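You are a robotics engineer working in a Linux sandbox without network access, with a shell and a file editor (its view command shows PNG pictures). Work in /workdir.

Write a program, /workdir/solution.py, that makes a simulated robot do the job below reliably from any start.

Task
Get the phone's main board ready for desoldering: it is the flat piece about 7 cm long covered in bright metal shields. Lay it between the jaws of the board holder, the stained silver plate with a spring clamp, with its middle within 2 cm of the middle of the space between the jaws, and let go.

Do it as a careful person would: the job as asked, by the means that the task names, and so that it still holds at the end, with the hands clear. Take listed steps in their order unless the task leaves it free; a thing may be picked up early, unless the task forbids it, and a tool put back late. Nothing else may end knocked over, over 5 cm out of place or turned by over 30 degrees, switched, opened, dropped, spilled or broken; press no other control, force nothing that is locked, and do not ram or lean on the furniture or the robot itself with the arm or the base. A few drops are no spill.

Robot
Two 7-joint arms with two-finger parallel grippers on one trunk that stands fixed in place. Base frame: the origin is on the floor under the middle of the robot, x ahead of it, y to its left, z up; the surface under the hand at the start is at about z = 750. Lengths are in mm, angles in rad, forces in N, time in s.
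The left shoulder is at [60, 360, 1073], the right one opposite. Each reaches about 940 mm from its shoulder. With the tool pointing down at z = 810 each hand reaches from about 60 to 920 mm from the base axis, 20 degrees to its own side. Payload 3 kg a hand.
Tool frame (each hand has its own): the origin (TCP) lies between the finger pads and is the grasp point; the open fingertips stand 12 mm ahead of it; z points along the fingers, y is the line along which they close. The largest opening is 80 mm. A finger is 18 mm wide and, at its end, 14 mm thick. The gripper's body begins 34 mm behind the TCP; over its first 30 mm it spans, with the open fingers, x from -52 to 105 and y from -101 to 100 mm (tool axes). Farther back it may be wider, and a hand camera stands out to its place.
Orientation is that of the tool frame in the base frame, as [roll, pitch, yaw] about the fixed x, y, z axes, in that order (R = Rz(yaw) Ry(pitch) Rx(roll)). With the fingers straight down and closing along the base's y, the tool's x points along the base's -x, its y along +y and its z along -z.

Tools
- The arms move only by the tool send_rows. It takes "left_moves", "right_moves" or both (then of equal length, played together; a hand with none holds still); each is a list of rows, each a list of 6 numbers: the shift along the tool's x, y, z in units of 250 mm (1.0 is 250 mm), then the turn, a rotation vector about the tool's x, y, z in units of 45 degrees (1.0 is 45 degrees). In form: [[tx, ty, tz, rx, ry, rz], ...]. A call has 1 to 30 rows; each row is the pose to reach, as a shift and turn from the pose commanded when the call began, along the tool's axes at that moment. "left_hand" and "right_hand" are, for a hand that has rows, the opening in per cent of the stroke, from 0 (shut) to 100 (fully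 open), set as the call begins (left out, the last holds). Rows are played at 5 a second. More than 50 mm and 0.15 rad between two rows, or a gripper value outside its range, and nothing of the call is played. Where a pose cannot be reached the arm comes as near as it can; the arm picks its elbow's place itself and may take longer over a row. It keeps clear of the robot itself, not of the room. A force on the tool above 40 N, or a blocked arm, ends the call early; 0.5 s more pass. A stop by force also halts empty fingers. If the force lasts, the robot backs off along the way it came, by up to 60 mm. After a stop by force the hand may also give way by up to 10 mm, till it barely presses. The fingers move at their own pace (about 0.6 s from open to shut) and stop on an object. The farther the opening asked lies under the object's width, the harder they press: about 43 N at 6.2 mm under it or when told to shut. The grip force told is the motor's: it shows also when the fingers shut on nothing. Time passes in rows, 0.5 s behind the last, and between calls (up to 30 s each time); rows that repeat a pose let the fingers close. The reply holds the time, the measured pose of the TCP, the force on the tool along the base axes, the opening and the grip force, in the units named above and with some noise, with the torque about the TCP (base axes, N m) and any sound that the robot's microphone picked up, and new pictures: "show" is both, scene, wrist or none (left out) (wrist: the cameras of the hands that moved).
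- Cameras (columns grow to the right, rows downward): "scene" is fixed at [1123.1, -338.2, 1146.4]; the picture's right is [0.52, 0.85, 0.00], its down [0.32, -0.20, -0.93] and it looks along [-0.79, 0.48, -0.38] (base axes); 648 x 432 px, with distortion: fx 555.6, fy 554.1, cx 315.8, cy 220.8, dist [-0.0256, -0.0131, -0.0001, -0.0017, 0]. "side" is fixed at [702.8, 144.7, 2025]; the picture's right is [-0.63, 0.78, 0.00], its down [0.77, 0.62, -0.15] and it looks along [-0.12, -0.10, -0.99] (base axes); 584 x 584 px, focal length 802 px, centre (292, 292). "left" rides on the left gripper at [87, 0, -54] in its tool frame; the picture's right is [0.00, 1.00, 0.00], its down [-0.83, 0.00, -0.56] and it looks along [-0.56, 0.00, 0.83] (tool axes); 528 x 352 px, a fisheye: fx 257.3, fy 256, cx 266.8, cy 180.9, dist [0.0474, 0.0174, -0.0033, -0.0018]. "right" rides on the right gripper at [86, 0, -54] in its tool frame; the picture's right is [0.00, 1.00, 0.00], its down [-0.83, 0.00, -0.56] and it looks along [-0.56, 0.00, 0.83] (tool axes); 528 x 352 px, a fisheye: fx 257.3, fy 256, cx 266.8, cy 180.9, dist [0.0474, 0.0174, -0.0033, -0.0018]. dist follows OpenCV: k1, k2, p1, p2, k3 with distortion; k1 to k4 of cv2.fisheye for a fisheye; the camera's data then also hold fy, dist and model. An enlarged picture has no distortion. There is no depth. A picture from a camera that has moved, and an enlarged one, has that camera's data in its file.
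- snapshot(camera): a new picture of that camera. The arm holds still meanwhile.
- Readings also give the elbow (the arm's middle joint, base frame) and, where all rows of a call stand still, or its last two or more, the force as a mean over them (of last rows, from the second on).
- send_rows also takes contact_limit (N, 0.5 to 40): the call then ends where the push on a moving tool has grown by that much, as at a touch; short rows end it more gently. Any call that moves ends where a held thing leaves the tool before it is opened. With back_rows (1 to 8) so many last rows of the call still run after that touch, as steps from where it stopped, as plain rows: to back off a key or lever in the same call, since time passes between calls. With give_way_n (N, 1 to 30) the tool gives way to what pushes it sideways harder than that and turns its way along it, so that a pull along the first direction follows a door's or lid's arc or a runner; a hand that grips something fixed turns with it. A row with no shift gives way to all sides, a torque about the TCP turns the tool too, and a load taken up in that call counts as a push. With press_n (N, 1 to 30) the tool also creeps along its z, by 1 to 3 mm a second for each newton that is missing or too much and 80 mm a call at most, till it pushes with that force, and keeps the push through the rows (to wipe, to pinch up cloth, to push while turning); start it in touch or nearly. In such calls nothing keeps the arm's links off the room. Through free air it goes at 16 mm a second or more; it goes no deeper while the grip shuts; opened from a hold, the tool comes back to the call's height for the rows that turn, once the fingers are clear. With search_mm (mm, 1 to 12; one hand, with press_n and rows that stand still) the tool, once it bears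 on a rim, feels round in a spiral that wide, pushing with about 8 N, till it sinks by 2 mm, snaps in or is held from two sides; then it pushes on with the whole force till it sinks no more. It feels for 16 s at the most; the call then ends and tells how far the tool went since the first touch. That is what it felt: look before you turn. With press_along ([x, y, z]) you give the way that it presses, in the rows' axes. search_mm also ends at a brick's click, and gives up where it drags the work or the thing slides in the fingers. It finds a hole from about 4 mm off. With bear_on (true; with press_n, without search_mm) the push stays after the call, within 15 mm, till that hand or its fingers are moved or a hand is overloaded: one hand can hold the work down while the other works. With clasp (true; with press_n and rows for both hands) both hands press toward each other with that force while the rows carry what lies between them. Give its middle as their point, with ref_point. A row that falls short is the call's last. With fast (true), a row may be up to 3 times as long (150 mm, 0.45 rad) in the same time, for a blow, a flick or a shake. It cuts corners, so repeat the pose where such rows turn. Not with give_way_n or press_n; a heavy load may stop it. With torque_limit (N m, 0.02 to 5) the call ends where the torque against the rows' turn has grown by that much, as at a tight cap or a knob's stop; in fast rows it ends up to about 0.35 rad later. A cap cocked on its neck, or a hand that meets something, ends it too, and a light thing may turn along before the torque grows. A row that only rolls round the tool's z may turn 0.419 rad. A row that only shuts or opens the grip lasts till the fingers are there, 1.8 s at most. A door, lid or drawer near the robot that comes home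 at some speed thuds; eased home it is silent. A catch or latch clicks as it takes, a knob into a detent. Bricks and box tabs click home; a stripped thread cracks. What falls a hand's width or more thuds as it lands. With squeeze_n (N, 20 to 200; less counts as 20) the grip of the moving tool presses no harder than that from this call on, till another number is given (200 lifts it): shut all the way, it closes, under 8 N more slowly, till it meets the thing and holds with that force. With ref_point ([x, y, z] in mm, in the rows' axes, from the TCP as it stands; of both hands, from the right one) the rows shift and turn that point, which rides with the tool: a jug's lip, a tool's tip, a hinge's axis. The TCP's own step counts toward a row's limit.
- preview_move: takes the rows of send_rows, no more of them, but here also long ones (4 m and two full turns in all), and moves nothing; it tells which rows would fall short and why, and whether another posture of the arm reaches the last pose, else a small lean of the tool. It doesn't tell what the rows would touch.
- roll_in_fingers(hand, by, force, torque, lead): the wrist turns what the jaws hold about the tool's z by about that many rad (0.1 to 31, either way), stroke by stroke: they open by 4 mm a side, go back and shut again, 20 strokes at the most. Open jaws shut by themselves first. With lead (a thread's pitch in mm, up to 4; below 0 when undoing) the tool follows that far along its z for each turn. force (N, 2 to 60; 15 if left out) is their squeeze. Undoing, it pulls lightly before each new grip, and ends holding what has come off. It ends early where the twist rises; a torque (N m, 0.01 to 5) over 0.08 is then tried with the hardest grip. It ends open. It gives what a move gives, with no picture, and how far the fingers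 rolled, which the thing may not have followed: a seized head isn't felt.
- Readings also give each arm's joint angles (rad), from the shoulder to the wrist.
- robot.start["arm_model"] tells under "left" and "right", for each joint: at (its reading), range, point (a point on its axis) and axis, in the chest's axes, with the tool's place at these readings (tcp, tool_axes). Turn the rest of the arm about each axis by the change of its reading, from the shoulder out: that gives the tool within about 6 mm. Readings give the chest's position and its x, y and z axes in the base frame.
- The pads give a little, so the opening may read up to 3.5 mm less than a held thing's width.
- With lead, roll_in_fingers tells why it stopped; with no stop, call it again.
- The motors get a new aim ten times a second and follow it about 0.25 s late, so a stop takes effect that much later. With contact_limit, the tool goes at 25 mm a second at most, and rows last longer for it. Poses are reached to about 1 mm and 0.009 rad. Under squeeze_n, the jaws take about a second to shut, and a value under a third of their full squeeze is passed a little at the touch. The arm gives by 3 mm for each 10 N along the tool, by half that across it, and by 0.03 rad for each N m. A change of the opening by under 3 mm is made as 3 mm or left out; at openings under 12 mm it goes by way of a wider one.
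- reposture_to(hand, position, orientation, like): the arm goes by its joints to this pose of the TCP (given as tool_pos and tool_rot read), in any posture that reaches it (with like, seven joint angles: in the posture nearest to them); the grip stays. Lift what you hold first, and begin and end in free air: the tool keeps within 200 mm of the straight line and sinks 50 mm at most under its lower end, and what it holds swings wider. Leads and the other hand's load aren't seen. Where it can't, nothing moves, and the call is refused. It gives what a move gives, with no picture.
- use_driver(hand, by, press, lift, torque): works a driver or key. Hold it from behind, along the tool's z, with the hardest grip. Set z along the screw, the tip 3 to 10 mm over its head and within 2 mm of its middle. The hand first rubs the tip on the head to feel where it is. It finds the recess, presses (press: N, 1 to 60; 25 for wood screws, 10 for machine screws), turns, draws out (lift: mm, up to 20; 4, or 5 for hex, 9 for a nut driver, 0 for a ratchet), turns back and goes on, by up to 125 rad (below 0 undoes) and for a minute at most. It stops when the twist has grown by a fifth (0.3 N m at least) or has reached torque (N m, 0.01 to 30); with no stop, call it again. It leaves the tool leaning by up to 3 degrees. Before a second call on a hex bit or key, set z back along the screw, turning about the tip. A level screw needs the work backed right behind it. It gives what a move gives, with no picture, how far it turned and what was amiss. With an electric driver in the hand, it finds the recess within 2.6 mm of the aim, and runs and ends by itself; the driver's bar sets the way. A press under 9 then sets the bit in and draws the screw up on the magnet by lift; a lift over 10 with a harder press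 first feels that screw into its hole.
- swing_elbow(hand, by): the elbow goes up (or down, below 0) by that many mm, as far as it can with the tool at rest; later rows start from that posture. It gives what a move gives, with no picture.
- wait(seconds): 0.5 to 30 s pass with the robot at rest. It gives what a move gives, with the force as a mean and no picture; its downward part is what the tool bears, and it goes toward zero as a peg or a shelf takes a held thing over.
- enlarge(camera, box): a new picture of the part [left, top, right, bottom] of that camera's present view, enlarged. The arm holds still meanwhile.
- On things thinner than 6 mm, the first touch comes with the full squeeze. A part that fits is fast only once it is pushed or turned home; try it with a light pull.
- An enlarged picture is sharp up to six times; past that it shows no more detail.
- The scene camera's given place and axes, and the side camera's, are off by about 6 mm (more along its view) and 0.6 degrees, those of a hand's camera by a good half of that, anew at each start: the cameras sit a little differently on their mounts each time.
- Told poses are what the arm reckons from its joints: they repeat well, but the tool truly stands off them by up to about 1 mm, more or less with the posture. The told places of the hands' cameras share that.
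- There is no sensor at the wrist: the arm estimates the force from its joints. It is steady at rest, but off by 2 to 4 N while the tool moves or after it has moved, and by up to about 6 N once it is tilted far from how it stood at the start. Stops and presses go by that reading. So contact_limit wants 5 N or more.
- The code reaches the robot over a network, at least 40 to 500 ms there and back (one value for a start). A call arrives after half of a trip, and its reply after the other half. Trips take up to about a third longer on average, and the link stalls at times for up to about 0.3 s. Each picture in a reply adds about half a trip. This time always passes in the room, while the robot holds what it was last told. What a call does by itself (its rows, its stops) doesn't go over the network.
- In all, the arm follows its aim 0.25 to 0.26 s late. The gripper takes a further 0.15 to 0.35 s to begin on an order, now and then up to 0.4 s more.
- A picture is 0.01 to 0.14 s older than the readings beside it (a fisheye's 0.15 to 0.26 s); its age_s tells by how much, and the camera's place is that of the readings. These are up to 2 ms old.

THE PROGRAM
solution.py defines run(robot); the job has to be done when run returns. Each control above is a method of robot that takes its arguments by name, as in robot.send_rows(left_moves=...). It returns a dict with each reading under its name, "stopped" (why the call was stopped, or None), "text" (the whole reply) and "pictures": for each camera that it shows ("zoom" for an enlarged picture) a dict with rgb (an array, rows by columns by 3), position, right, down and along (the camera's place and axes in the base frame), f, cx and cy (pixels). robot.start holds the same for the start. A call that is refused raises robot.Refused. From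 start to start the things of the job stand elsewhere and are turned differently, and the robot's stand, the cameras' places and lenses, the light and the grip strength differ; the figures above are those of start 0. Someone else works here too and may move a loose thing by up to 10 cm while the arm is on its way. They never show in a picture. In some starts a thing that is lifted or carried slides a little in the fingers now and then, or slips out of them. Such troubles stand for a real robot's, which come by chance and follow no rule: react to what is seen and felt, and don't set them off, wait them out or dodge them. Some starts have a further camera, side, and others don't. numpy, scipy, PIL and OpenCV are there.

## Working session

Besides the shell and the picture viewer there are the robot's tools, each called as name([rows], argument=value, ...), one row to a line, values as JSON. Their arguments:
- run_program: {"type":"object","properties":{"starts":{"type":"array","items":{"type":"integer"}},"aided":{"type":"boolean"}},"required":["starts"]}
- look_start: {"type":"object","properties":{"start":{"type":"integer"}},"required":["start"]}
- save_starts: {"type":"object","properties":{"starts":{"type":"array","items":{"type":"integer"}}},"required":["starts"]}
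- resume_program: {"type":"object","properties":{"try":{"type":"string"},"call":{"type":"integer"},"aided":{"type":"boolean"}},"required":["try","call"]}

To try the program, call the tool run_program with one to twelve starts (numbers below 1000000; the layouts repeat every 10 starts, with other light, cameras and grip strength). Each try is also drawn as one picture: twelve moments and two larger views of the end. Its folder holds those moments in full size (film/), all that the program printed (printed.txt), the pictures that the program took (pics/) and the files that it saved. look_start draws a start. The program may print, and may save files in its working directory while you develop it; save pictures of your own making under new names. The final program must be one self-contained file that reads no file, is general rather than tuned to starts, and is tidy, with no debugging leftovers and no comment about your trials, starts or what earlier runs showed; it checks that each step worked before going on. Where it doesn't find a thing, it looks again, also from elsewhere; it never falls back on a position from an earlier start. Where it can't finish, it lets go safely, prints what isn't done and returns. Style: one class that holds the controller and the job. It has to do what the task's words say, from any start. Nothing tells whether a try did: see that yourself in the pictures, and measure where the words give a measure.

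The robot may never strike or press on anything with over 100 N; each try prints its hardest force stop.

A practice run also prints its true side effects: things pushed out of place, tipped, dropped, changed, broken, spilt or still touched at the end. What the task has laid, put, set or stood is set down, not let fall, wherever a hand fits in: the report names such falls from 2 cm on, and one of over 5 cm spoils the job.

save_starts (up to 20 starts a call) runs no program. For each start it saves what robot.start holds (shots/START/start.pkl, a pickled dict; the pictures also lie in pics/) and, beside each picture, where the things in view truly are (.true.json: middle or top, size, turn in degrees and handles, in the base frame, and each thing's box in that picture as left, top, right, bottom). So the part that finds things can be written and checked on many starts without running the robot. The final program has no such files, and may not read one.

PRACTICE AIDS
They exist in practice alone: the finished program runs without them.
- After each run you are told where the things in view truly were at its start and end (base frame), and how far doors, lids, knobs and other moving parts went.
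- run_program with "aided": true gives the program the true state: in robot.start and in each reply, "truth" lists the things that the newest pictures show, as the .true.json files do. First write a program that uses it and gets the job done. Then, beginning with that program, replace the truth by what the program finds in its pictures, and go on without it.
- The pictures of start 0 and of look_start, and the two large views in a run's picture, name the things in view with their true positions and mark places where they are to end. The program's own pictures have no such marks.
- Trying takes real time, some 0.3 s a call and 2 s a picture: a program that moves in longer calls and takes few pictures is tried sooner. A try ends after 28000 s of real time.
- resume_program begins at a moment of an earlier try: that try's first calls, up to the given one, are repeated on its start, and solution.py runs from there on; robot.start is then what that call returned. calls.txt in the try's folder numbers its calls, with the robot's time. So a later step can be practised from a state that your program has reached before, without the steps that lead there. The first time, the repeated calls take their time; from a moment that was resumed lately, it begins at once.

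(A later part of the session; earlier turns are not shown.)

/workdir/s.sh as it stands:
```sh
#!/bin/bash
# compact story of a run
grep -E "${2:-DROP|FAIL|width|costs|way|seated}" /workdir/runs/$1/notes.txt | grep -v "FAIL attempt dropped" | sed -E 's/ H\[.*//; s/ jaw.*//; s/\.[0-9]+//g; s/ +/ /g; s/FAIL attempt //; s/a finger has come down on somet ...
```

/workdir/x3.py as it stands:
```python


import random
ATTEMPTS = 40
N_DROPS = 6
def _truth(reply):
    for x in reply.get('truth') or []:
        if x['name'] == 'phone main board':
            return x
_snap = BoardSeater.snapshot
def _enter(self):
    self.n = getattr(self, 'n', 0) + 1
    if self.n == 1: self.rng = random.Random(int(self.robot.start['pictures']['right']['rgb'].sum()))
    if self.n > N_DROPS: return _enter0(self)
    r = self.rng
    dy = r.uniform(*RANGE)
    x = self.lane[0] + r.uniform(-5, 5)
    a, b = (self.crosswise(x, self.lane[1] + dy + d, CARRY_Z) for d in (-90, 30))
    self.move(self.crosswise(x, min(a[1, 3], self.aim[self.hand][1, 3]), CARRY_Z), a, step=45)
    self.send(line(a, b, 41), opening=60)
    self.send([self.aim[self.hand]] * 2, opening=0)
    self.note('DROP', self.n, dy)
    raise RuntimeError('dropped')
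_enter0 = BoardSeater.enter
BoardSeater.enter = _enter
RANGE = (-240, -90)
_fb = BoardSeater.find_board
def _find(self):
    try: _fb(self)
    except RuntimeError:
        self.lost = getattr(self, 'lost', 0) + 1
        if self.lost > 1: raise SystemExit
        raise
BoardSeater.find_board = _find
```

```bash
cd /workdir; for r in 7 3 9; do echo == $r; ./s.sh 020_start$r; done
```

```text
== 7

15 r costs [0, 1] [50. 50.] [613 -267 759 y0 p0 r-0]  way 0  width 38 B[617, -268, 755] y-89 t1 [754, 757]
41 r DROP 1 -211 
60 r costs [0, 1] [31 28] [547 -34 770 y-46 p16 r4]  way 0  HIGH 
73 r costs [1, 2, 3, 4] [ 28 104 0 7] [548 -34 770 y-46 p17 r5]  way 3  HIGH 
106 r costs [1, 2, 4] [74 69 5] [565 -26 770 y-33 p14 r8]  way 4 
121 r row 11 the force on the tool passed 
128 r costs [1, 2] [80 65] [577 -33 768 y-39 p11 r5]  way 2  HIGH 
144 r costs [1] [80] [577 -33 768 y-39 p11 r5]  way 1  HIGH 
156 r costs [0, 1] [67 76] [577 -33 768 y-41 p11 r4]  way 0  HIGH 
168 r costs [1, 2, 3, 4] [73 64 0 4] [577 -33 768 y-42 p11 r4]  way 3  HIGH 
205 r costs [1, 2, 4] [59 74 3] [589 -40 767 y-63 p10 r0]  way 4  HIGH 
235 r costs [1, 2] [ 61. 100.] [599 -57 761 y-62 p-0 r-0]  way 1  width 38 B[598, -54, 763] y-152 t1 [761, 765]
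262 r DROP 2 -189 
282 r costs [0, 1] [25. 23.] [546 -37 769 y126 p-15 r-3]  way 0  HIGH 
295 r costs [1, 2, 3, 4] [ 22 103 0. 6] [546 -37 769 y126 p-15 r-3]  way 3 
316 r the board has moved 
326 r costs [1, 2, 4] [79. 75 0. ] [530 -57 763 y121 p2 r-29]  way 4  HIGH 
364 r costs [1, 2] [52 42. ] [520 -45 761 y119 p-0 r-26]  way 2  HIGH 
378 r costs [1] [52] [521 -45 761 y119 p-0 r-26]  way 1  HIGH 
388 r costs [0, 1] [51 53] [521 -45 761 y119 p-0 r-26]  way 0  HIGH 
397 r costs [1, 2, 3, 4] [52 42 11 0. ] [521 -45 761 y119 p-0 r-26]  way 4  HIGH 
434 r costs [1, 2, 3] [63 44 11] [523 -49 761 y117 p-0 r-25]  way 3 
447 r the board has moved 
452 r costs [1, 2] [17 47. ] [512 -55 754 y118 p2 r0]  way 1  HIGH 
461 r costs [2] [47.] [512 -55 754 y118 p2 r0]  way 2  HIGH 
475 r costs [0, 1] [22. 18.] [512 -55 754 y118 p1 r0]  way 0  HIGH 
484 r costs [1, 2, 3, 4] [16 47. 0. 0. ] [513 -55 754 y118 p2 r0]  way 3  width 38 B[512, -52, 756] y29 t2 [753, 758]
532 r DROP 3 -179 
543 r costs [0, 1] [46 45] [528 -50 757 y-47 p-5 r4]  way 0  HIGH 
553 r costs [1, 2, 3, 4] [45 57 0 0] [528 -50 757 y-47 p-5 r5]  way 3  HIGH 
585 r costs [1, 2, 4] [11. 59 1] [533 -48 758 y-39 p-6 r4]  way 1  width 38 B[535, -50, 760] y-130 t8 [754, 766]
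603 r DROP 4 -177 
613 r costs [0, 1] [28. 22.] [544 -37 758 y-37 p-9 r-0]  way 1  HIGH 
622 r costs [0, 2, 3, 4] [28. 81 0. 3] [544 -37 758 y-37 p-9 r-0]  way 3  width 38 B[546, -38, 760] y-129 t9 [753, 767]
661 r DROP 5 -178 
671 r costs [0, 1] [18 15. ] [543 -22 757 y-50 p-7 r-0]  way 0  HIGH 
680 r costs [1, 2, 3, 4] [14 78 0. 2] [544 -22 757 y-50 p-7 r-0]  way 3  width 38 B[545, -24, 760] y-142 t8 [753, 766]
718 r DROP 6 -138 
728 r costs [0, 1] [67 66] [546 37 760 y-34 p-3 r-14]  way 0  HIGH 
738 r costs [1, 2, 3, 4] [66 49 5 0] [546 37 760 y-34 p-3 r-14]  way 4  HIGH 
775 r costs [1, 2, 3] [54 44 5] [537 47 757 y-29 p-0 r-13]  way 3  HIGH 
801 r costs [1, 2] [35. 44] [546 62 753 y-16 p0 r-0]  way 1  HIGH 
811 r costs [2] [44.] [545 62 753 y-16 p-0 r-0]  way 2  HIGH 
825 r costs [0, 1] [33. 35] [545 62 753 y-16 p0 r-0]  way 0  HIGH 
835 r costs [1, 2, 3, 4] [35. 45. 0. 0.] [545 62 753 y-16 p0 r-0]  way 3  width 38 B[549, 62, 755] y-106 t3 [753, 758]
897 r seated [-0 -4 7 y0 p0 r-0] B[545, 211, 773] y-65 t0 [772, 775]
== 3

17 r costs [0, 1] [0. 0.] [583 -220 753 y-0 p0 r0]  way 0  width 38 B[584, -221, 756] y-89 t3 [753, 758]
45 r DROP 1 -104 
56 r costs [0, 1] [64. 64] [534 66 762 y-48 p7 r7]  way 0  width 23 B[533, 63, 765] y-141 t26 [752, 779]
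67 r the board is not seen in the hand 
85 r costs [1, 2, 3, 4] [45. 27 0 3] [535 62 760 y-51 p10 r-4]  way 3  width 38 B[535, 64, 761] y-142 t11 [753, 769]
134 r DROP 2 -149 
150 r costs [0, 1] [45 47] [544 28 759 y166 p2 r11]  way 0  HIGH 
161 r costs [1, 2, 3, 4] [47 23. 4 0. ] [544 28 759 y166 p2 r11]  way 3  HIGH 
188 r costs [1, 2, 4] [11 22 0. ] [547 44 755 y-178 p2 r0]  way 1  HIGH 
199 r costs [2, 4] [23. 0.] [547 44 755 y-178 p2 r0]  way 4  HIGH 
242 r costs [2] [14] [548 44 755 y-179 p2 r-0]  way 2  HIGH 
260 r costs [0, 1] [20 9] [548 44 755 y-179 p2 r-0]  way 1  HIGH 
272 r costs [0, 2, 3, 4] [20 14 0. 0. ] [548 44 755 y-179 p2 r-0]  way 3  width 38 B[550, 43, 756] y91 t4 [753, 760]
320 r DROP 3 -138 
330 r costs [0, 1] [29 28] [533 97 760 y137 p11 r4]  way 0  HIGH 
343 r costs [1, 2, 3, 4] [30 34. 0 4. ] [533 98 760 y136 p11 r4]  way 3  width 38 B[530, 101, 761] y39 t11 [753, 769]
399 r DROP 4 -137 
410 r costs [0, 1] [78 75] [543 2 762 y-8 p-2 r-23]  way 0  HIGH 
422 r costs [1, 2, 3, 4] [74 36. 10 0. ] [543 2 762 y-8 p-2 r-23]  way 4  HIGH 
461 r costs [1, 2, 3] [75 24 9] [543 3 762 y-8 p-2 r-22]  way 3 
475 r the board has moved 
481 r costs [1, 2] [34 16. ] [547 26 758 y-12 p-2 r-9]  way 2  HIGH 
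497 r costs [1] [35.] [546 26 758 y-12 p-2 r-9]  way 1  HIGH 
508 r costs [0, 1] [28 34] [547 27 757 y-10 p-2 r-5]  way 0  HIGH 
519 r costs [1, 2, 3, 4] [34 15 1 0. ] [547 27 757 y-10 p-2 r-5]  way 3  width 38 B[547, 29, 757] y-102 t4 [753, 761]
565 r DROP 5 -148 
576 r costs [0, 1] [71 82] [535 7 760 y-44 p0 r-20]  way 0  HIGH 
586 r costs [1, 2, 3, 4] [82. 15. 8 0. ] [535 7 759 y-44 p0 r-20]  way 4  width 60 B[540, 9, 762] y-132 t22 [753, 771]
626 r the board is not seen in the hand 
641 r costs [1, 2, 3] [73 12. 8] [536 6 759 y-42 p0 r-19]  way 2  HIGH 
659 r costs [1, 3] [73 8] [536 7 759 y-42 p0 r-19]  way 3  HIGH 
685 r costs [1] [24] [544 18 753 y-34 p0 r-0]  way 1  HIGH 
695 r costs [0, 1] [28 24. ] [545 18 753 y-34 p0 r-0]  way 0  HIGH 
705 r costs [1, 2, 3, 4] [24. 17 0. 0. ] [545 18 753 y-34 p0 r-0]  way 3  width 0 B[546, 18, 754] y-125 t0 [753, 756] MISS 
751 r costs [1, 2, 4] [12 16 0. ] [543 17 753 y-34 p0 r-0]  way 1  width 0 B[544, 15, 754] y-124 t0 [753, 756] MISS 
775 r costs [2, 4] [14 0. ] [542 14 753 y-34 p0 r-0]  way 4  width 60 B[546, 12, 755] y-124 t1 [753, 758]
840 r costs [0, 1] [0. 0.] [561 -206 753 y-39 p0 r-0]  way 0  width 0 B[559, -212, 754] y-130 t0 [753, 756] MISS 
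865 r costs [1, 2, 3, 4] [0. 0. 0. 0.] [556 -212 753 y-39 p0 r0]  way 1  width 24 B[553, -218, 755] y-130 t0 [753, 756]
888 r DROP 6 -157 
900 r costs [0, 1] [45 45] [529 -11 761 y-39 p0 r-26]  way 0  width 15 B[533, -8, 776] y-140 t88 [756, 796] MISS 
930 r costs [1, 2, 3, 4] [75 21 18 0. ] [527 -12 766 y-43 p0 r-42]  way 4  width 61 B[541, -3, 762] y-137 t23 [753, 772]
979 r the board is not seen in the hand 
994 r costs [0, 1] [37 37] [538 -3 760 y-46 p0 r-23]  way 0  width 15 B[543, 0, 773] y-137 t89 [753, 793] MISS 
1077 r the board is not to be seen 
== 9

24 l costs [0, 1] [0. 0.] [586 -171 750 y0 p0 r-0]  way 0  width 0 B[588, -178, 754] y-90 t0 [753, 756] MISS 
48 l costs [1, 2, 3, 4] [0. 0. 0. 0.] [587 -180 750 y0 p0 r-0]  way 1  width 38 B[588, -180, 755] y-89 t3 [753, 758]
72 l DROP 1 -107 
94 l costs [0, 1] [85. 83.] [530 117 761 y-77 p9 r-9]  way 0  HIGH 
105 l costs [1, 2, 3, 4] [82 16 3 2] [529 117 761 y-77 p8 r-10]  way 3 
119 l the board has moved 
126 l costs [0, 1] [76 74] [550 122 758 y-81 p9 r-0]  way 0  HIGH 
138 l costs [1, 2, 3, 4] [73 35 0. 3] [550 121 758 y-81 p9 r-0]  way 3  HIGH 
171 l costs [1, 2, 4] [51. 40 2] [550 119 758 y-79 p8 r-1]  way 4  HIGH 
199 l costs [1, 2] [17 35. ] [552 103 754 y-76 p0 r-1]  way 1  width 0 B[554, 103, 755] y-161 t1 [753, 757] MISS 
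222 l costs [2] [37.] [550 103 754 y-70 p0 r-1]  way 2  HIGH 
237 l costs [0, 1] [22. 17.] [551 103 754 y-70 p0 r-1]  way 0  HIGH 
249 l costs [1, 2, 3, 4] [17 35 0. 0. ] [550 102 754 y-70 p0 r-1]  way 3  width 24 B[544, 100, 755] y-162 t1 [753, 757]
293 l DROP 2 -120 
303 l costs [0, 1] [0 0] [532 101 754 y-42 p0 r-1]  way 0  width 38 B[533, 100, 755] y-132 t0 [754, 757]
324 l DROP 3 -191 
345 l costs [0, 1] [50 54] [527 1 767 y-48 p18 r16]  way 0  HIGH 
355 l costs [1, 2, 3, 4] [55 89. 6 7] [527 0 767 y-48 p18 r16]  way 3  HIGH 
379 l costs [1, 2, 4] [71 63 0] [518 -10 761 y-44 p4 r17]  way 4  HIGH 
417 l costs [1, 2] [69 50. ] [512 -4 761 y-42 p2 r20]  way 2  HIGH 
432 l costs [1] [68] [512 -5 761 y-41 p1 r20]  way 1  HIGH 
441 l costs [0, 1] [65 68] [511 -5 761 y-41 p1 r20]  way 0  HIGH 
451 l costs [1, 2, 3, 4] [67 53. 8 0. ] [511 -5 761 y-41 p1 r20]  way 4  HIGH 
488 l costs [1, 2, 3] [19. 33. 0.] [507 -4 753 y-39 p0 r-0]  way 3  width 0 B[503, -5, 754] y-129 t0 [753, 756] MISS 
530 l costs [1, 2] [ 0. 37.] [501 -7 753 y-38 p0 r-0]  way 1  width 24 B[498, -13, 754] y-128 t0 [753, 756]
552 l DROP 4 -213 
562 l costs [0, 1] [31 33] [529 -5 757 y-44 p-4 r4]  way 0  HIGH 
571 l costs [1, 2, 3, 4] [34 79. 0 0] [529 -5 757 y-44 p-4 r4]  way 3 
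592 l the board has moved 
597 l costs [1, 2, 4] [43 60 2] [539 -0 758 y-16 p-8 r-0]  way 4 
612 l the board has moved 
619 l costs [1, 2] [16. 66] [522 4 755 y-16 p-2 r-0]  way 1  HIGH 
629 l costs [2] [66] [522 4 755 y-16 p-2 r-0]  way 2  HIGH 
642 l costs [0, 1] [28 25. ] [522 4 754 y-16 p-2 r-0]  way 0  HIGH 
651 l costs [1, 2, 3, 4] [24 66. 0. 0. ] [522 4 755 y-16 p-2 r-0]  way 3  width 38 B[523, 4, 757] y-106 t4 [753, 760]
690 l DROP 5 -194 
705 l costs [0, 1] [49 44] [527 22 763 y-100 p16 r6]  way 0  HIGH 
715 l costs [1, 2, 3, 4] [46 41 1 6] [527 22 763 y-100 p16 r6]  way 3  width 38 B[534, 15, 763] y160 t16 [752, 774]
757 l DROP 6 -185 
767 l costs [0, 1] [24 25] [534 8 757 y-65 p-3 r8]  way 0  HIGH 
777 l costs [1, 2, 3, 4] [25 73 2 0. ] [534 8 757 y-65 p-3 r8]  way 3 
788 l row 7 the force on the tool changed 
792 l costs [1, 2, 4] [23 74. 0] [533 9 758 y-63 p-3 r7]  way 4  HIGH 
831 l costs [1, 2] [24 49] [538 -0 758 y-60 p-4 r7]  way 1  HIGH 
842 l costs [2] [49] [538 -0 758 y-60 p-4 r7]  way 2  HIGH 
857 l costs [0, 1] [22 24] [538 -0 758 y-60 p-4 r7]  way 0  HIGH 
868 l costs [1, 2, 3, 4] [25. 48 2 0] [538 -0 758 y-60 p-4 r7]  way 3  HIGH 
892 l costs [1, 2, 4] [34 41 0. ] [530 -7 757 y-60 p-3 r6]  way 4  HIGH 
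931 l costs [1, 2] [50 51] [543 -9 758 y-62 p-4 r9]  way 1  HIGH 
942 l costs [2] [51] [543 -9 758 y-63 p-4 r8]  way 2  HIGH 
```

```bash
cd /workdir && ls && wc -l src/* dev.py x3.py && cat src/e_job.py
```

```text
Q.pkl
__pycache__
ba.py
bm.py
body.py
dev.py
e_job_v1.py
ed.py
hm.py
lib.py
mk.sh
n.sh
pics
pics.py
runs
s.sh
shots
sift.py
solution.py
src
start0
t1.py
t2.py
t3.py
tools.py
top.py
view
vt.py
x1.py
x2.py
x3.py
x4.py
   12 src/a_head.py
   81 src/b_geo.py
   79 src/c_models.py
  161 src/d_vision.py
  504 src/e_job.py
   43 dev.py
   34 x3.py
  914 total


def locate(model, picture, guess, span, slack_z, slack_tilt, marks=None):
    """Searches within span mm of a guess, and anywhere for the marks, then fits; returns the quality and the pose."""
    if picture is None:
        return 0.0, guess
    _, pose = search(model, picture, guess, (span, span), np.arange(-3, 4) * 0.05, model["spacing"] / 2, 1)[0]
    fits = [fit(model, picture, pose, widest, slack_z, slack_tilt) for widest in (4, 2)]
    if marks is not None and max(quality for quality, _ in fits) < 0.75:
        fits += [fit(model, picture, pose, 3, 6, 0.2) for pose in recognise(model, marks, picture)]
    return max(fits, key=lambda f: f[0])


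def bare_mat(picture, spots):
    """Which of a grid of spots on the bench show the blue mat."""
    pixels = project(picture, spots)
    colour = sample(cv2.GaussianBlur(picture["rgb"], (0, 0), 1), pixels).astype(float)
    return (colour[..., BLUE] > 1.4 * colour[..., RED] + 10) & in_view(picture, pixels)


# ---------------------------------------------------------------- the job

FINGERS_DOWN = np.diag([-1.0, 1.0, -1.0, 1.0])
ALL_YAWS = np.arange(36) * np.pi / 18
REACH = 775              # from a shoulder, level, with the fingers down
BENCH_Z = 753            # about where the mat lies; the pictures and the fingers find the rest
PLATE_Z = BENCH_Z + 12
CARRY_Z = BENCH_Z + 52   # the board passes just over the things on the mat
TRAVEL_Z = BENCH_Z + 150
TIP = 12                 # the fingertips ahead of the TCP
HALF_LENGTH = 30.9       # of the board
LEDGE = 7.8              # the floor of the jaws' grooves over the holder's plate
PRESS = -2.3             # aimed so far under the ledge, the board bears on it with about 5 N
SLANT = np.radians(7)    # of the board as its front edge goes into the sprung jaw
CROSSWISE = -0.7         # the board's yaw on its way
FINGER = 14              # thickness
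STROKE = 80
ATTEMPTS = 30

# Ways to take the board, best first: the place between the fingers in the board's axes, the board's width
# there, the room left beside each edge, and whether that room has to be made first.
Way = namedtuple("Way", "place width room cleared")
ACROSS, BY_ENDS = (pose_of(2.5), 39), (pose_of(0, 6, yaw=np.pi / 2), 62)
WAYS = [Way(*ACROSS, 10, False), Way(*ACROSS, 5, False), Way(*BY_ENDS, 6, False),
        Way(*ACROSS, 4, True), Way(*BY_ENDS, 4, True)]

# Each hand's way from the bench to its place of rest; the left one keeps off the microscope.
WAY_OUT = {"left": [pose_of(290, 90, 1000), pose_of(285, 300, 1000)],
           "right": [pose_of(500, -260, 960), pose_of(290, -400, 1000)]}


class BoardSeater:
    """Works the robot. A hand's pose is that of its TCP, with x ahead and z up when the fingers point down.

    A step that finds that it has not worked raises RuntimeError; the job then goes on from what is seen.
    """

    def __init__(self, robot):
        self.robot = robot
        self.reply = robot.start
        self.aim = {hand: self.measured(hand) for hand in WAY_OUT}
        self.hand = "right"      # the one at work
        self.sight_error = {}    # how much too high each hand's camera sees things, known from its first grip on
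        self.board = None
        self.holder = None
        self.done = False
        self.marks = None        # the details on the board
        self.picture = None      # the last one that showed the board
        self.grip = None         # the board's pose in the hand, while it is held
        self.taken = None        # the hand's pose when it took the board
        self.tried = []          # the ways to take the board that were tried where it lies
        self.rest = None         # a clear spot on the mat
        self.lane = None         # where the holder was found; the way there runs along y, in front of all tall things

    # -------- moving

    def measured(self, hand=None, reply=None):
        hand, reply = hand or self.hand, reply or self.reply
        roll, pitch, yaw = reply[f"{hand}_tool_rot"]
        return pose_of(*reply[f"{hand}_tool_pos"], yaw, pitch, roll) @ FINGERS_DOWN

    def from_shoulder(self, hand, points):
        shoulder = np.add(self.robot.start["chest position"], self.robot.start["arm_model"][hand]["point"][0])
        return (points - shoulder)[..., :2]

    def reaches(self, hand, points):
        return np.linalg.norm(self.from_shoulder(hand, points), axis=-1) < REACH

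    def send(self, poses, opening=None, **options):
        """Plays one row for each pose; returns why the hand did not get to the last, or None."""
        if opening is not None:
            options[f"{self.hand}_hand"] = opening
        for first in range(0, len(poses), 30):
            part = poses[first:first + 30]
            steps = [between(self.aim[self.hand] @ FINGERS_DOWN, pose @ FINGERS_DOWN) for pose in part]
            rows = [[*s[:3, 3] / 250, *Rotation.from_matrix(s[:3, :3]).as_rotvec() / (np.pi / 4)] for s in steps]
            self.reply = self.robot.send_rows(**{f"{self.hand}_moves": np.array(rows).tolist()}, **options)
            distance, angle = gap(part[-1], self.measured())
            if self.reply["stopped"] or distance > 8 or angle > 0.06:
                self.aim[self.hand] = self.measured()
                return self.reply["stopped"] or "the arm fell short"
            self.aim[self.hand] = part[-1]
        return None

    def move(self, *targets, step=40, **options):
        """Goes through the targets along straight lines, step mm to a row, and comes to rest."""
        poses = [self.aim[self.hand]]
        for target in targets:
            poses += line(poses[-1], target, step)
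        trouble = self.send(poses[1:] + poses[-1:] * 2, **options)
        if trouble:
            raise RuntimeError(trouble)

    def nudge(self, target):
        """Goes slowly to the target, and aims beyond it by as much as friction holds the arm back."""
        self.move(target, step=1.5)
        for _ in range(2):
            miss = (target - self.measured())[:2, 3]
            if np.hypot(*miss) > 0.7:
                self.move(shifted(self.aim[self.hand], (*miss, 0)), step=1)

    def lower(self, target, doubt):
        """Goes down toward the target, and doubt mm beyond; returns whether something was touched."""
        for height, step, limit in ((doubt + 4, 4, 8), (-doubt, 1, 5)):
            start, end = self.aim[self.hand], shifted(target, (0, 0, height))
            if end[2, 3] < start[2, 3] and self.send(line(start, end, step), contact_limit=limit):
                return True
        return False

    def width(self):
        return self.reply[f"{self.hand}_grip_width"]

    def set_fingers(self, width):
        """Returns whether the fingers have moved without a stop."""
        return not self.send([self.aim[self.hand]] * 7, min(100, 100 * width / STROKE))

    def travel(self, target, **options):
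        """Takes the empty hand to the target, over everything on the bench if that is far."""
        start = self.aim[self.hand]
        z = max(start[2, 3], target[2, 3], TRAVEL_Z if np.hypot(*(target - start)[:2, 3]) > 60 else 0)
        self.move(at_height(start, z), at_height(target, z), target, **options)

    def change_hand(self, hand):
        if hand != self.hand:
            self.travel(WAY_OUT[self.hand][0])
            self.move(WAY_OUT[self.hand][1])
            self.hand = hand
            self.move(WAY_OUT[hand][0])

    # -------- looking

    def corrected(self, picture):
        return dict(picture, position=picture["position"] - (0, 0, self.sight_error.get(self.hand, 0)))

    def snapshot(self):
        return self.corrected(self.robot.snapshot(camera=self.hand)["pictures"][self.hand])

    def close_up(self, pose, radius):
        """An enlarged picture of the place of a pose, or None if that is out of view."""
        camera = dict(self.robot.start["pictures"][self.hand])
        moved = self.measured() @ np.linalg.inv(self.measured(reply=self.robot.start))
        camera.update({axis: moved[:3, :3] @ camera[axis] for axis in ("right", "down", "along")},
                      position=apply(moved, camera["position"]))
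        if not in_view(camera, project(camera, pose[:3, 3])):
            return None
        ring = project(camera, apply(pose, [(x, y, 0) for x, y in disc(0, 0, radius)]))
        ring = np.clip(ring, 0, camera["rgb"].shape[1::-1])
        frame = [int(v) for v in (*ring.min(0), *ring.max(0))]
        return self.corrected(self.robot.enlarge(camera=self.hand, box=frame)["pictures"]["zoom"])

    def see_board(self, guess, radius=60):
        """Whether the board lies at about the guess; its pose is kept."""
        picture = self.close_up(guess, radius)
        quality, pose = locate(BOARD, picture, guess, 10, 6, 0.1, self.marks)
        self.note("see_board", quality, pose)
        if quality > 0.45:
            self.board, self.picture = pose, picture
        return quality > 0.45

    def see_holder(self, guess, picture=None):
        """Whether the holder stands at about the guess; its pose is kept."""
        picture = picture or self.close_up(guess @ pose_of(20), 85)
        quality, pose = locate(HOLDER, picture, guess, 20, 6, 0.005)
        self.note("see_holder", quality, pose)
        if quality > 0.35:
            self.holder = pose
        return quality > 0.35

    def spot_board(self, picture):
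        """Searches a hand camera's whole picture and checks the likely places from close up."""
        plane = pose_of(*self.measured()[:2, 3], BENCH_Z)
        if self.marks is not None and self.see_board(plane, 100):
            return True
        extent = min(330, 1.4 * (picture["position"][2] - BENCH_Z))
        return any(self.see_board(guess) for _, guess in search(BOARD, picture, plane, (extent,) * 2, ALL_YAWS, 1.5, 4))

    def spot_holder(self, picture):
        plane = pose_of(*self.measured()[:2, 3], PLATE_Z)
        extent = min(400, 1.8 * (picture["position"][2] - PLATE_Z))
        found = any(self.see_holder(guess) for _, guess in search(HOLDER, picture, plane, (extent,) * 2, ALL_YAWS, 3, 3))
        if found and self.lane is None:
            self.lane = self.holder[:2, 3]
        return found

    def find_holder(self):
        for view in (pose_of(450, 40, 950), pose_of(520, -100, 950, 0.5), pose_of(400, 120, 950, 0.3)):
            self.travel(view)
            if self.spot_holder(self.snapshot()):
                return
        raise RuntimeError("the board holder is not to be seen")

    def find_board(self):
        """Looks where the board was last, then from more and more places along the bench."""
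        if self.board is not None and self.see_board(self.board):
            return
        last = self.measured() if self.board is None else self.board
        x, y = self.lane
        views = [pose_of(last[0, 3], min(last[1, 3], y), TRAVEL_Z)]
        views += sorted((pose_of(x, y - along, TRAVEL_Z + 30, yaw) for along, yaw in
                         ((60, 0), (200, 0.4), (340, -0.4), (480, 0.4), (620, -0.4))), key=lambda v: gap(v, last)[0])
        for view in [None] + [view for view in views if self.reaches(self.hand, view[:3, 3])]:
            if view is not None:
                self.travel(view)
            picture = self.snapshot()
            if self.spot_board(picture):
                self.tried = []
                if self.rest is None:
                    self.choose_rest(picture)
                return
        raise RuntimeError("the board is not to be seen")

    def choose_rest(self, picture):
        """Keeps the clearest spot of the mat that both hands reach."""
        x, y = self.lane
        spots = np.dstack(np.meshgrid(x + np.arange(-100, 160, 2), y + np.arange(-640, -80, 2), BENCH_Z))
        free = bare_mat(picture, spots) | (np.linalg.norm(spots - self.board[:3, 3], axis=-1) < 42)
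        room = cv2.distanceTransform(np.pad(free, 1).astype(np.uint8), cv2.DIST_L2, 5)[1:-1, 1:-1]
        room *= self.reaches("left", spots) & self.reaches("right", spots)
        self.rest = spots[np.unravel_index(room.argmax(), room.shape)]
        self.note("rest", self.rest, room.max() * 2)

    def check_grip(self, picture=None):
        """Measures how the board lies in the hand."""
        guess = self.measured() @ self.grip
        quality, pose = locate(BOARD, picture or self.close_up(guess, 48), guess, 10, 2, 0.1, self.marks)
        self.note("grip", quality, between(self.measured(), pose))
        if quality < 0.4 or self.width() < 20 or gap(guess, pose)[0] > 15:
            raise RuntimeError("the board is not seen in the hand")
        self.board, self.grip = pose, between(self.measured(), pose)

    def check_both(self):
        """Measures the held board and the holder in one picture."""
        picture = self.close_up(self.holder @ pose_of(12, 0, 5), 68)
        self.check_grip(picture)
        if not self.see_holder(self.holder, picture):
            self.holder = None
            raise RuntimeError("the holder is not where it was")
        self.note("both", between(self.holder, self.board), self.front_edge())

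    def note(self, *what):
        pass

    # -------- taking the board

    def make_room(self):
        """Takes the left hand away from the holder, which it looks for on its way."""
        self.move(WAY_OUT["right"][0])
        self.hand = "left"
        start = self.aim["left"]
        aside = shifted(start, (0, WAY_OUT["left"][0][1, 3] - start[1, 3], 0))
        for view in (aside, *WAY_OUT["left"]):
            self.move(view)
            if self.holder is None:
                self.spot_holder(self.snapshot())

    def outward(self, pose):
        """The upright pose of the hand at a pose, half a turn round if it would else face its shoulder."""
        facing = pose[:2, 0] @ self.from_shoulder(self.hand, pose[:3, 3]) > 0
        return pose_of(*pose[:3, 3], yaw_of(pose) + (0 if facing else np.pi))

    def grip_pose(self, way):
        """The hand's pose that has the fingertips level with the lower of the edges that they are to hold."""
        middle = self.board @ way.place
        return shifted(self.outward(middle), (0, 0, TIP - abs(middle[2, 1]) * way.width / 2))

    def hover(self, way):
        """Takes the hand over the board and measures the board from there."""
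        before = self.board
        self.travel(shifted(self.grip_pose(way), (0, 0, 55)))
        self.find_board()
        distance, angle = gap(before, self.board)
        if distance > 20 or angle > 0.4:
            raise RuntimeError("the board has moved")

    def hindrance(self, way):
        """How much speaks against a way to take the board: a slope between the fingers, things under them."""
        middle = self.board @ way.place
        across = way.width / 2 + np.linspace(3, way.room + FINGER + 2, 10)
        spots = apply(middle, np.dstack(np.meshgrid(np.linspace(-11, 11, 10), np.r_[-across, across], 0)))
        cluttered = 0 if way.cleared else 1 - bare_mat(self.picture, spots).mean()
        return cluttered + max(0, abs(middle[2, 1]) - 0.06) * (0.3 if way.cleared else 1)

    def choose_way(self):
        """The best way to take the board that has not been tried; at first, one that can go into the holder."""
        x, y, z = between(self.holder, self.board)[:3, 3]
        on_holder = -45 < x < 80 and abs(y) < 42 and z > -4
        ranks = [rank for rank, way in enumerate(WAYS) if not (way.cleared and on_holder)]
        if len(self.tried) >= len(ranks):
            self.tried = []
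        ranks = [rank for rank in ranks if rank not in self.tried] if self.tried else ranks[:2]
        self.note("costs", ranks, np.array([self.hindrance(WAYS[rank]) * 100 for rank in ranks]), self.board)
        self.tried.append(min(ranks, key=lambda rank: self.hindrance(WAYS[rank]) + 0.05 * rank))
        self.note("way", self.tried[-1])
        return WAYS[self.tried[-1]]

    def clear_beside(self, way):
        """With shut fingers, draws the board down from what it leans on, or eases aside what lies against it."""
        middle = self.board @ way.place
        top = shifted(self.outward(middle), (0, 0, TIP + 3))
        self.move(shifted(top, (0, 0, 30)), opening=0, step=10)
        self.lower(top, 12)
        downhill = middle[:3, 1] * (-1 if middle[2, 1] > 0 else 1)
        if downhill[2] < -0.12:
            steps = [(0, 0, -3) + length * downhill for length in (0, 22)]
        else:
            steps = [(0, 0, 1) + side * (way.width / 2 + way.room + 4) * downhill for side in (0, 1, -1, 0)]
        self.move(*(shifted(self.aim[self.hand], step) for step in steps), step=3, contact_limit=20)
        self.hover(way)

    def pick(self):
        """Sets the fingertips beside the board, as low as they go, and closes them on its edges."""
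        self.hover(WAYS[0])
        if self.marks is None:
            self.marks = marks_of(BOARD, self.picture, self.board)
        way = self.choose_way()
        if way.cleared:
            self.clear_beside(way)
        target, sure = self.grip_pose(way), self.hand in self.sight_error
        self.move(shifted(target, (0, 0, 35)), opening=100 * (way.width + 2 * way.room) / STROKE, step=10)
        if self.lower(target, 2.5 if sure else 14):
            if self.measured()[2, 3] > target[2, 3] + (2.5 if sure else 12):
                raise RuntimeError("a finger has come down on something")
            self.send([shifted(self.aim[self.hand], (0, 0, -1))] * 2)
            self.move(at_height(self.aim[self.hand], self.measured()[2, 3] + 0.2))
        self.taken, self.grip = self.measured(), between(self.measured(), self.board)
        if not self.set_fingers(0):
            self.set_fingers(0)
        self.note("width", self.width(), self.measured())
        if not 20 < self.width() < way.width + 3:
            raise RuntimeError("the fingers have not closed on the board's edges")
        self.check_grip()
        if not sure:
            self.sight_error[self.hand] = error = target[2, 3] - self.taken[2, 3]
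            self.board, self.grip = shifted(self.board, (0, 0, -error)), shifted(self.grip, (0, 0, -error))
            self.holder = at_height(self.holder, PLATE_Z)

    def lift(self):
        self.move(at_height(self.aim[self.hand], CARRY_Z), step=10)
        self.check_grip()
        self.tried = []

    def well_held(self):
        """Whether the board lies in the hand so that it can be put into the holder."""
        x, _, z = self.grip[:3, 3]
        return abs(self.grip[0, 0]) > 0.95 and abs(self.grip[2, 1]) < 0.12 and abs(x) < 10 and z < 5 - TIP

    def crosswise(self, x, y, z):
        """The hand's pose that holds the board across the slim tools on the bench: it cannot fall between them so."""
        return pose_of(x, y, z, wrap(2 * (CROSSWISE - yaw_of(self.grip))) / 2)

    def carry(self, target):
        """Takes the board low along the lane to over the target."""
        start, target = at_height(self.aim[self.hand], CARRY_Z), at_height(target, CARRY_Z)
        way = [start]
        if np.hypot(*(target - start)[:2, 3]) > 120:
            way += [self.crosswise(self.lane[0], min(pose[1, 3], self.lane[1] - 100), CARRY_Z) for pose in (start, target)]
        self.move(*way, target, step=45)

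    def set_down(self):
        """Lays the board on the clear spot of the mat."""
        target = self.crosswise(*self.rest + (0, 0, TIP))
        self.carry(target)
        self.lower(target, 4)
        self.let_go()

    def let_go(self):
        if self.grip is not None:
            self.board, self.grip = self.measured() @ self.grip, None
            self.set_fingers(self.width() + 11)
        self.move(at_height(self.aim[self.hand], max(self.aim[self.hand][2, 3], CARRY_Z + 12)), step=10)

    # -------- seating it

    def front_edge(self):
        """The middle of the board's lower edge at the sprung jaw, in the holder's axes."""
        board = between(self.holder, self.board)
        return apply(board, (HALF_LENGTH * np.sign(board[0, 0]), 0, 0))

    def engaged(self):
        """Whether the board's front edge is in the groove of the sprung jaw."""
        x, y, z = self.front_edge()
        return 26 < x < 37 and abs(y) < 20 and abs(z - LEDGE) < 2 and abs(between(self.holder, self.board)[0, 0]) > 0.98

    def seating(self, x, height, slant):
        """The hand's pose that has the board's front edge at x in the holder, so high over the ledge."""
        side, turn = (-4, 0) if self.grip[0, 0] > 0 else (7, np.pi)
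        board = pose_of(x, side, LEDGE + height, pitch=slant) @ pose_of(-HALF_LENGTH, yaw=turn)
        return self.holder @ board @ np.linalg.inv(self.grip)

    def enter(self):
        """Brings the board in aslant and sets its front edge on the ledge of the sprung jaw."""
        self.carry(self.seating(22, 0, SLANT))
        self.check_both()
        self.move(self.seating(22, 16, SLANT), self.seating(22, 7, SLANT), step=4)
        self.check_both()
        self.move(self.seating(22, 2.2, SLANT), step=1.5)
        self.nudge(self.seating(28.5, 2.2, SLANT))
        self.move(shifted(self.aim[self.hand], (0, 0, PRESS - 2.2)), step=1.5)
        self.note("lag", between(self.aim[self.hand], self.measured()))

    def clamp(self):
        """Pushes the sprung jaw back with the board and lowers its rear edge into the fixed jaws.

        The board bears down on the jaw meanwhile, so that the holder does not slide away.
        """
        slant = np.arcsin(abs(between(self.holder, self.measured() @ self.grip)[2, 0]))
        for press in (PRESS, 1.4 * PRESS, 1.8 * PRESS):
            self.nudge(self.seating(33.3, press, slant))
            self.note("lag", between(self.aim[self.hand], self.measured()))
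            self.check_both()
            if not self.engaged():
                raise RuntimeError("the board's edge is not in the sprung jaw")
            if self.front_edge()[0] > 32.2:
                break
        self.move(self.seating(33.5, PRESS, 0.045), self.seating(30.8, PRESS, 0.045),
                  self.seating(30.8, PRESS / 1.5, -0.007), step=1)
        self.note("lag", between(self.aim[self.hand], self.measured()))
        self.let_go()

    def seated(self):
        """Whether the board lies level in the grooves of the jaws."""
        if np.hypot(*(self.board - self.holder)[:2, 3]) > 80 or not self.see_holder(self.holder):
            return False
        board = between(self.holder, self.board)
        self.note("seated", board)
        ends = apply(board, [(-HALF_LENGTH, 6, 0), (HALF_LENGTH, 6, 0)])
        return abs(board[0, 3]) < 1 and abs(board[1, 3]) < 15 and np.abs(ends[:, 2] - LEDGE).max() < 1

    # -------- the whole

    def attempt(self):
        """Takes the board one stage on from where it lies: to the other hand's reach, or into the jaws."""
        if self.holder is None:
            self.find_holder()
        self.find_board()
        self.done = self.seated()
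        if self.done:
            return
        placer, other = ("right", "left") if self.reaches("right", self.holder[:3, 3]) else ("left", "right")
        self.change_hand(placer if self.reaches(placer, self.board[:3, 3]) else other)
        self.pick()
        if not self.engaged():
            self.lift()
            if self.hand != placer or not self.well_held():
                self.set_down()
                return
            self.enter()
        self.clamp()

    def recover(self):
        """Leaves the hand empty after a step that has not worked; what it still holds is set down."""
        if self.grip is not None and self.set_fingers(0) and self.width() > 5:
            if self.measured()[2, 3] > CARRY_Z - 5:
                self.carry(self.taken)
            self.lower(at_height(self.aim[self.hand], BENCH_Z + TIP), 4)
        self.let_go()

    def withdraw(self):
        self.travel(pose_of(450, min(self.aim[self.hand][1, 3], 60), TRAVEL_Z + 30))

    def works(self, step):
        """Runs a step; returns whether it came to its end."""
        try:
            step()
        except (RuntimeError, self.robot.Refused) as trouble:
            print(f"{step.__name__}: {trouble}")
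            return False
        return True

    def work(self):
        self.works(self.make_room)
        self.hand = "right"
        for _ in range(ATTEMPTS):
            if not self.works(self.attempt) and not self.works(self.recover):
                self.works(self.let_go)
            if self.done:
                break
        self.works(self.withdraw)
        print("The board is clamped between the jaws of the holder." if self.done else
              "Not done: the board is not clamped between the jaws of the holder.")


def run(robot):
    BoardSeater(robot).work()
```

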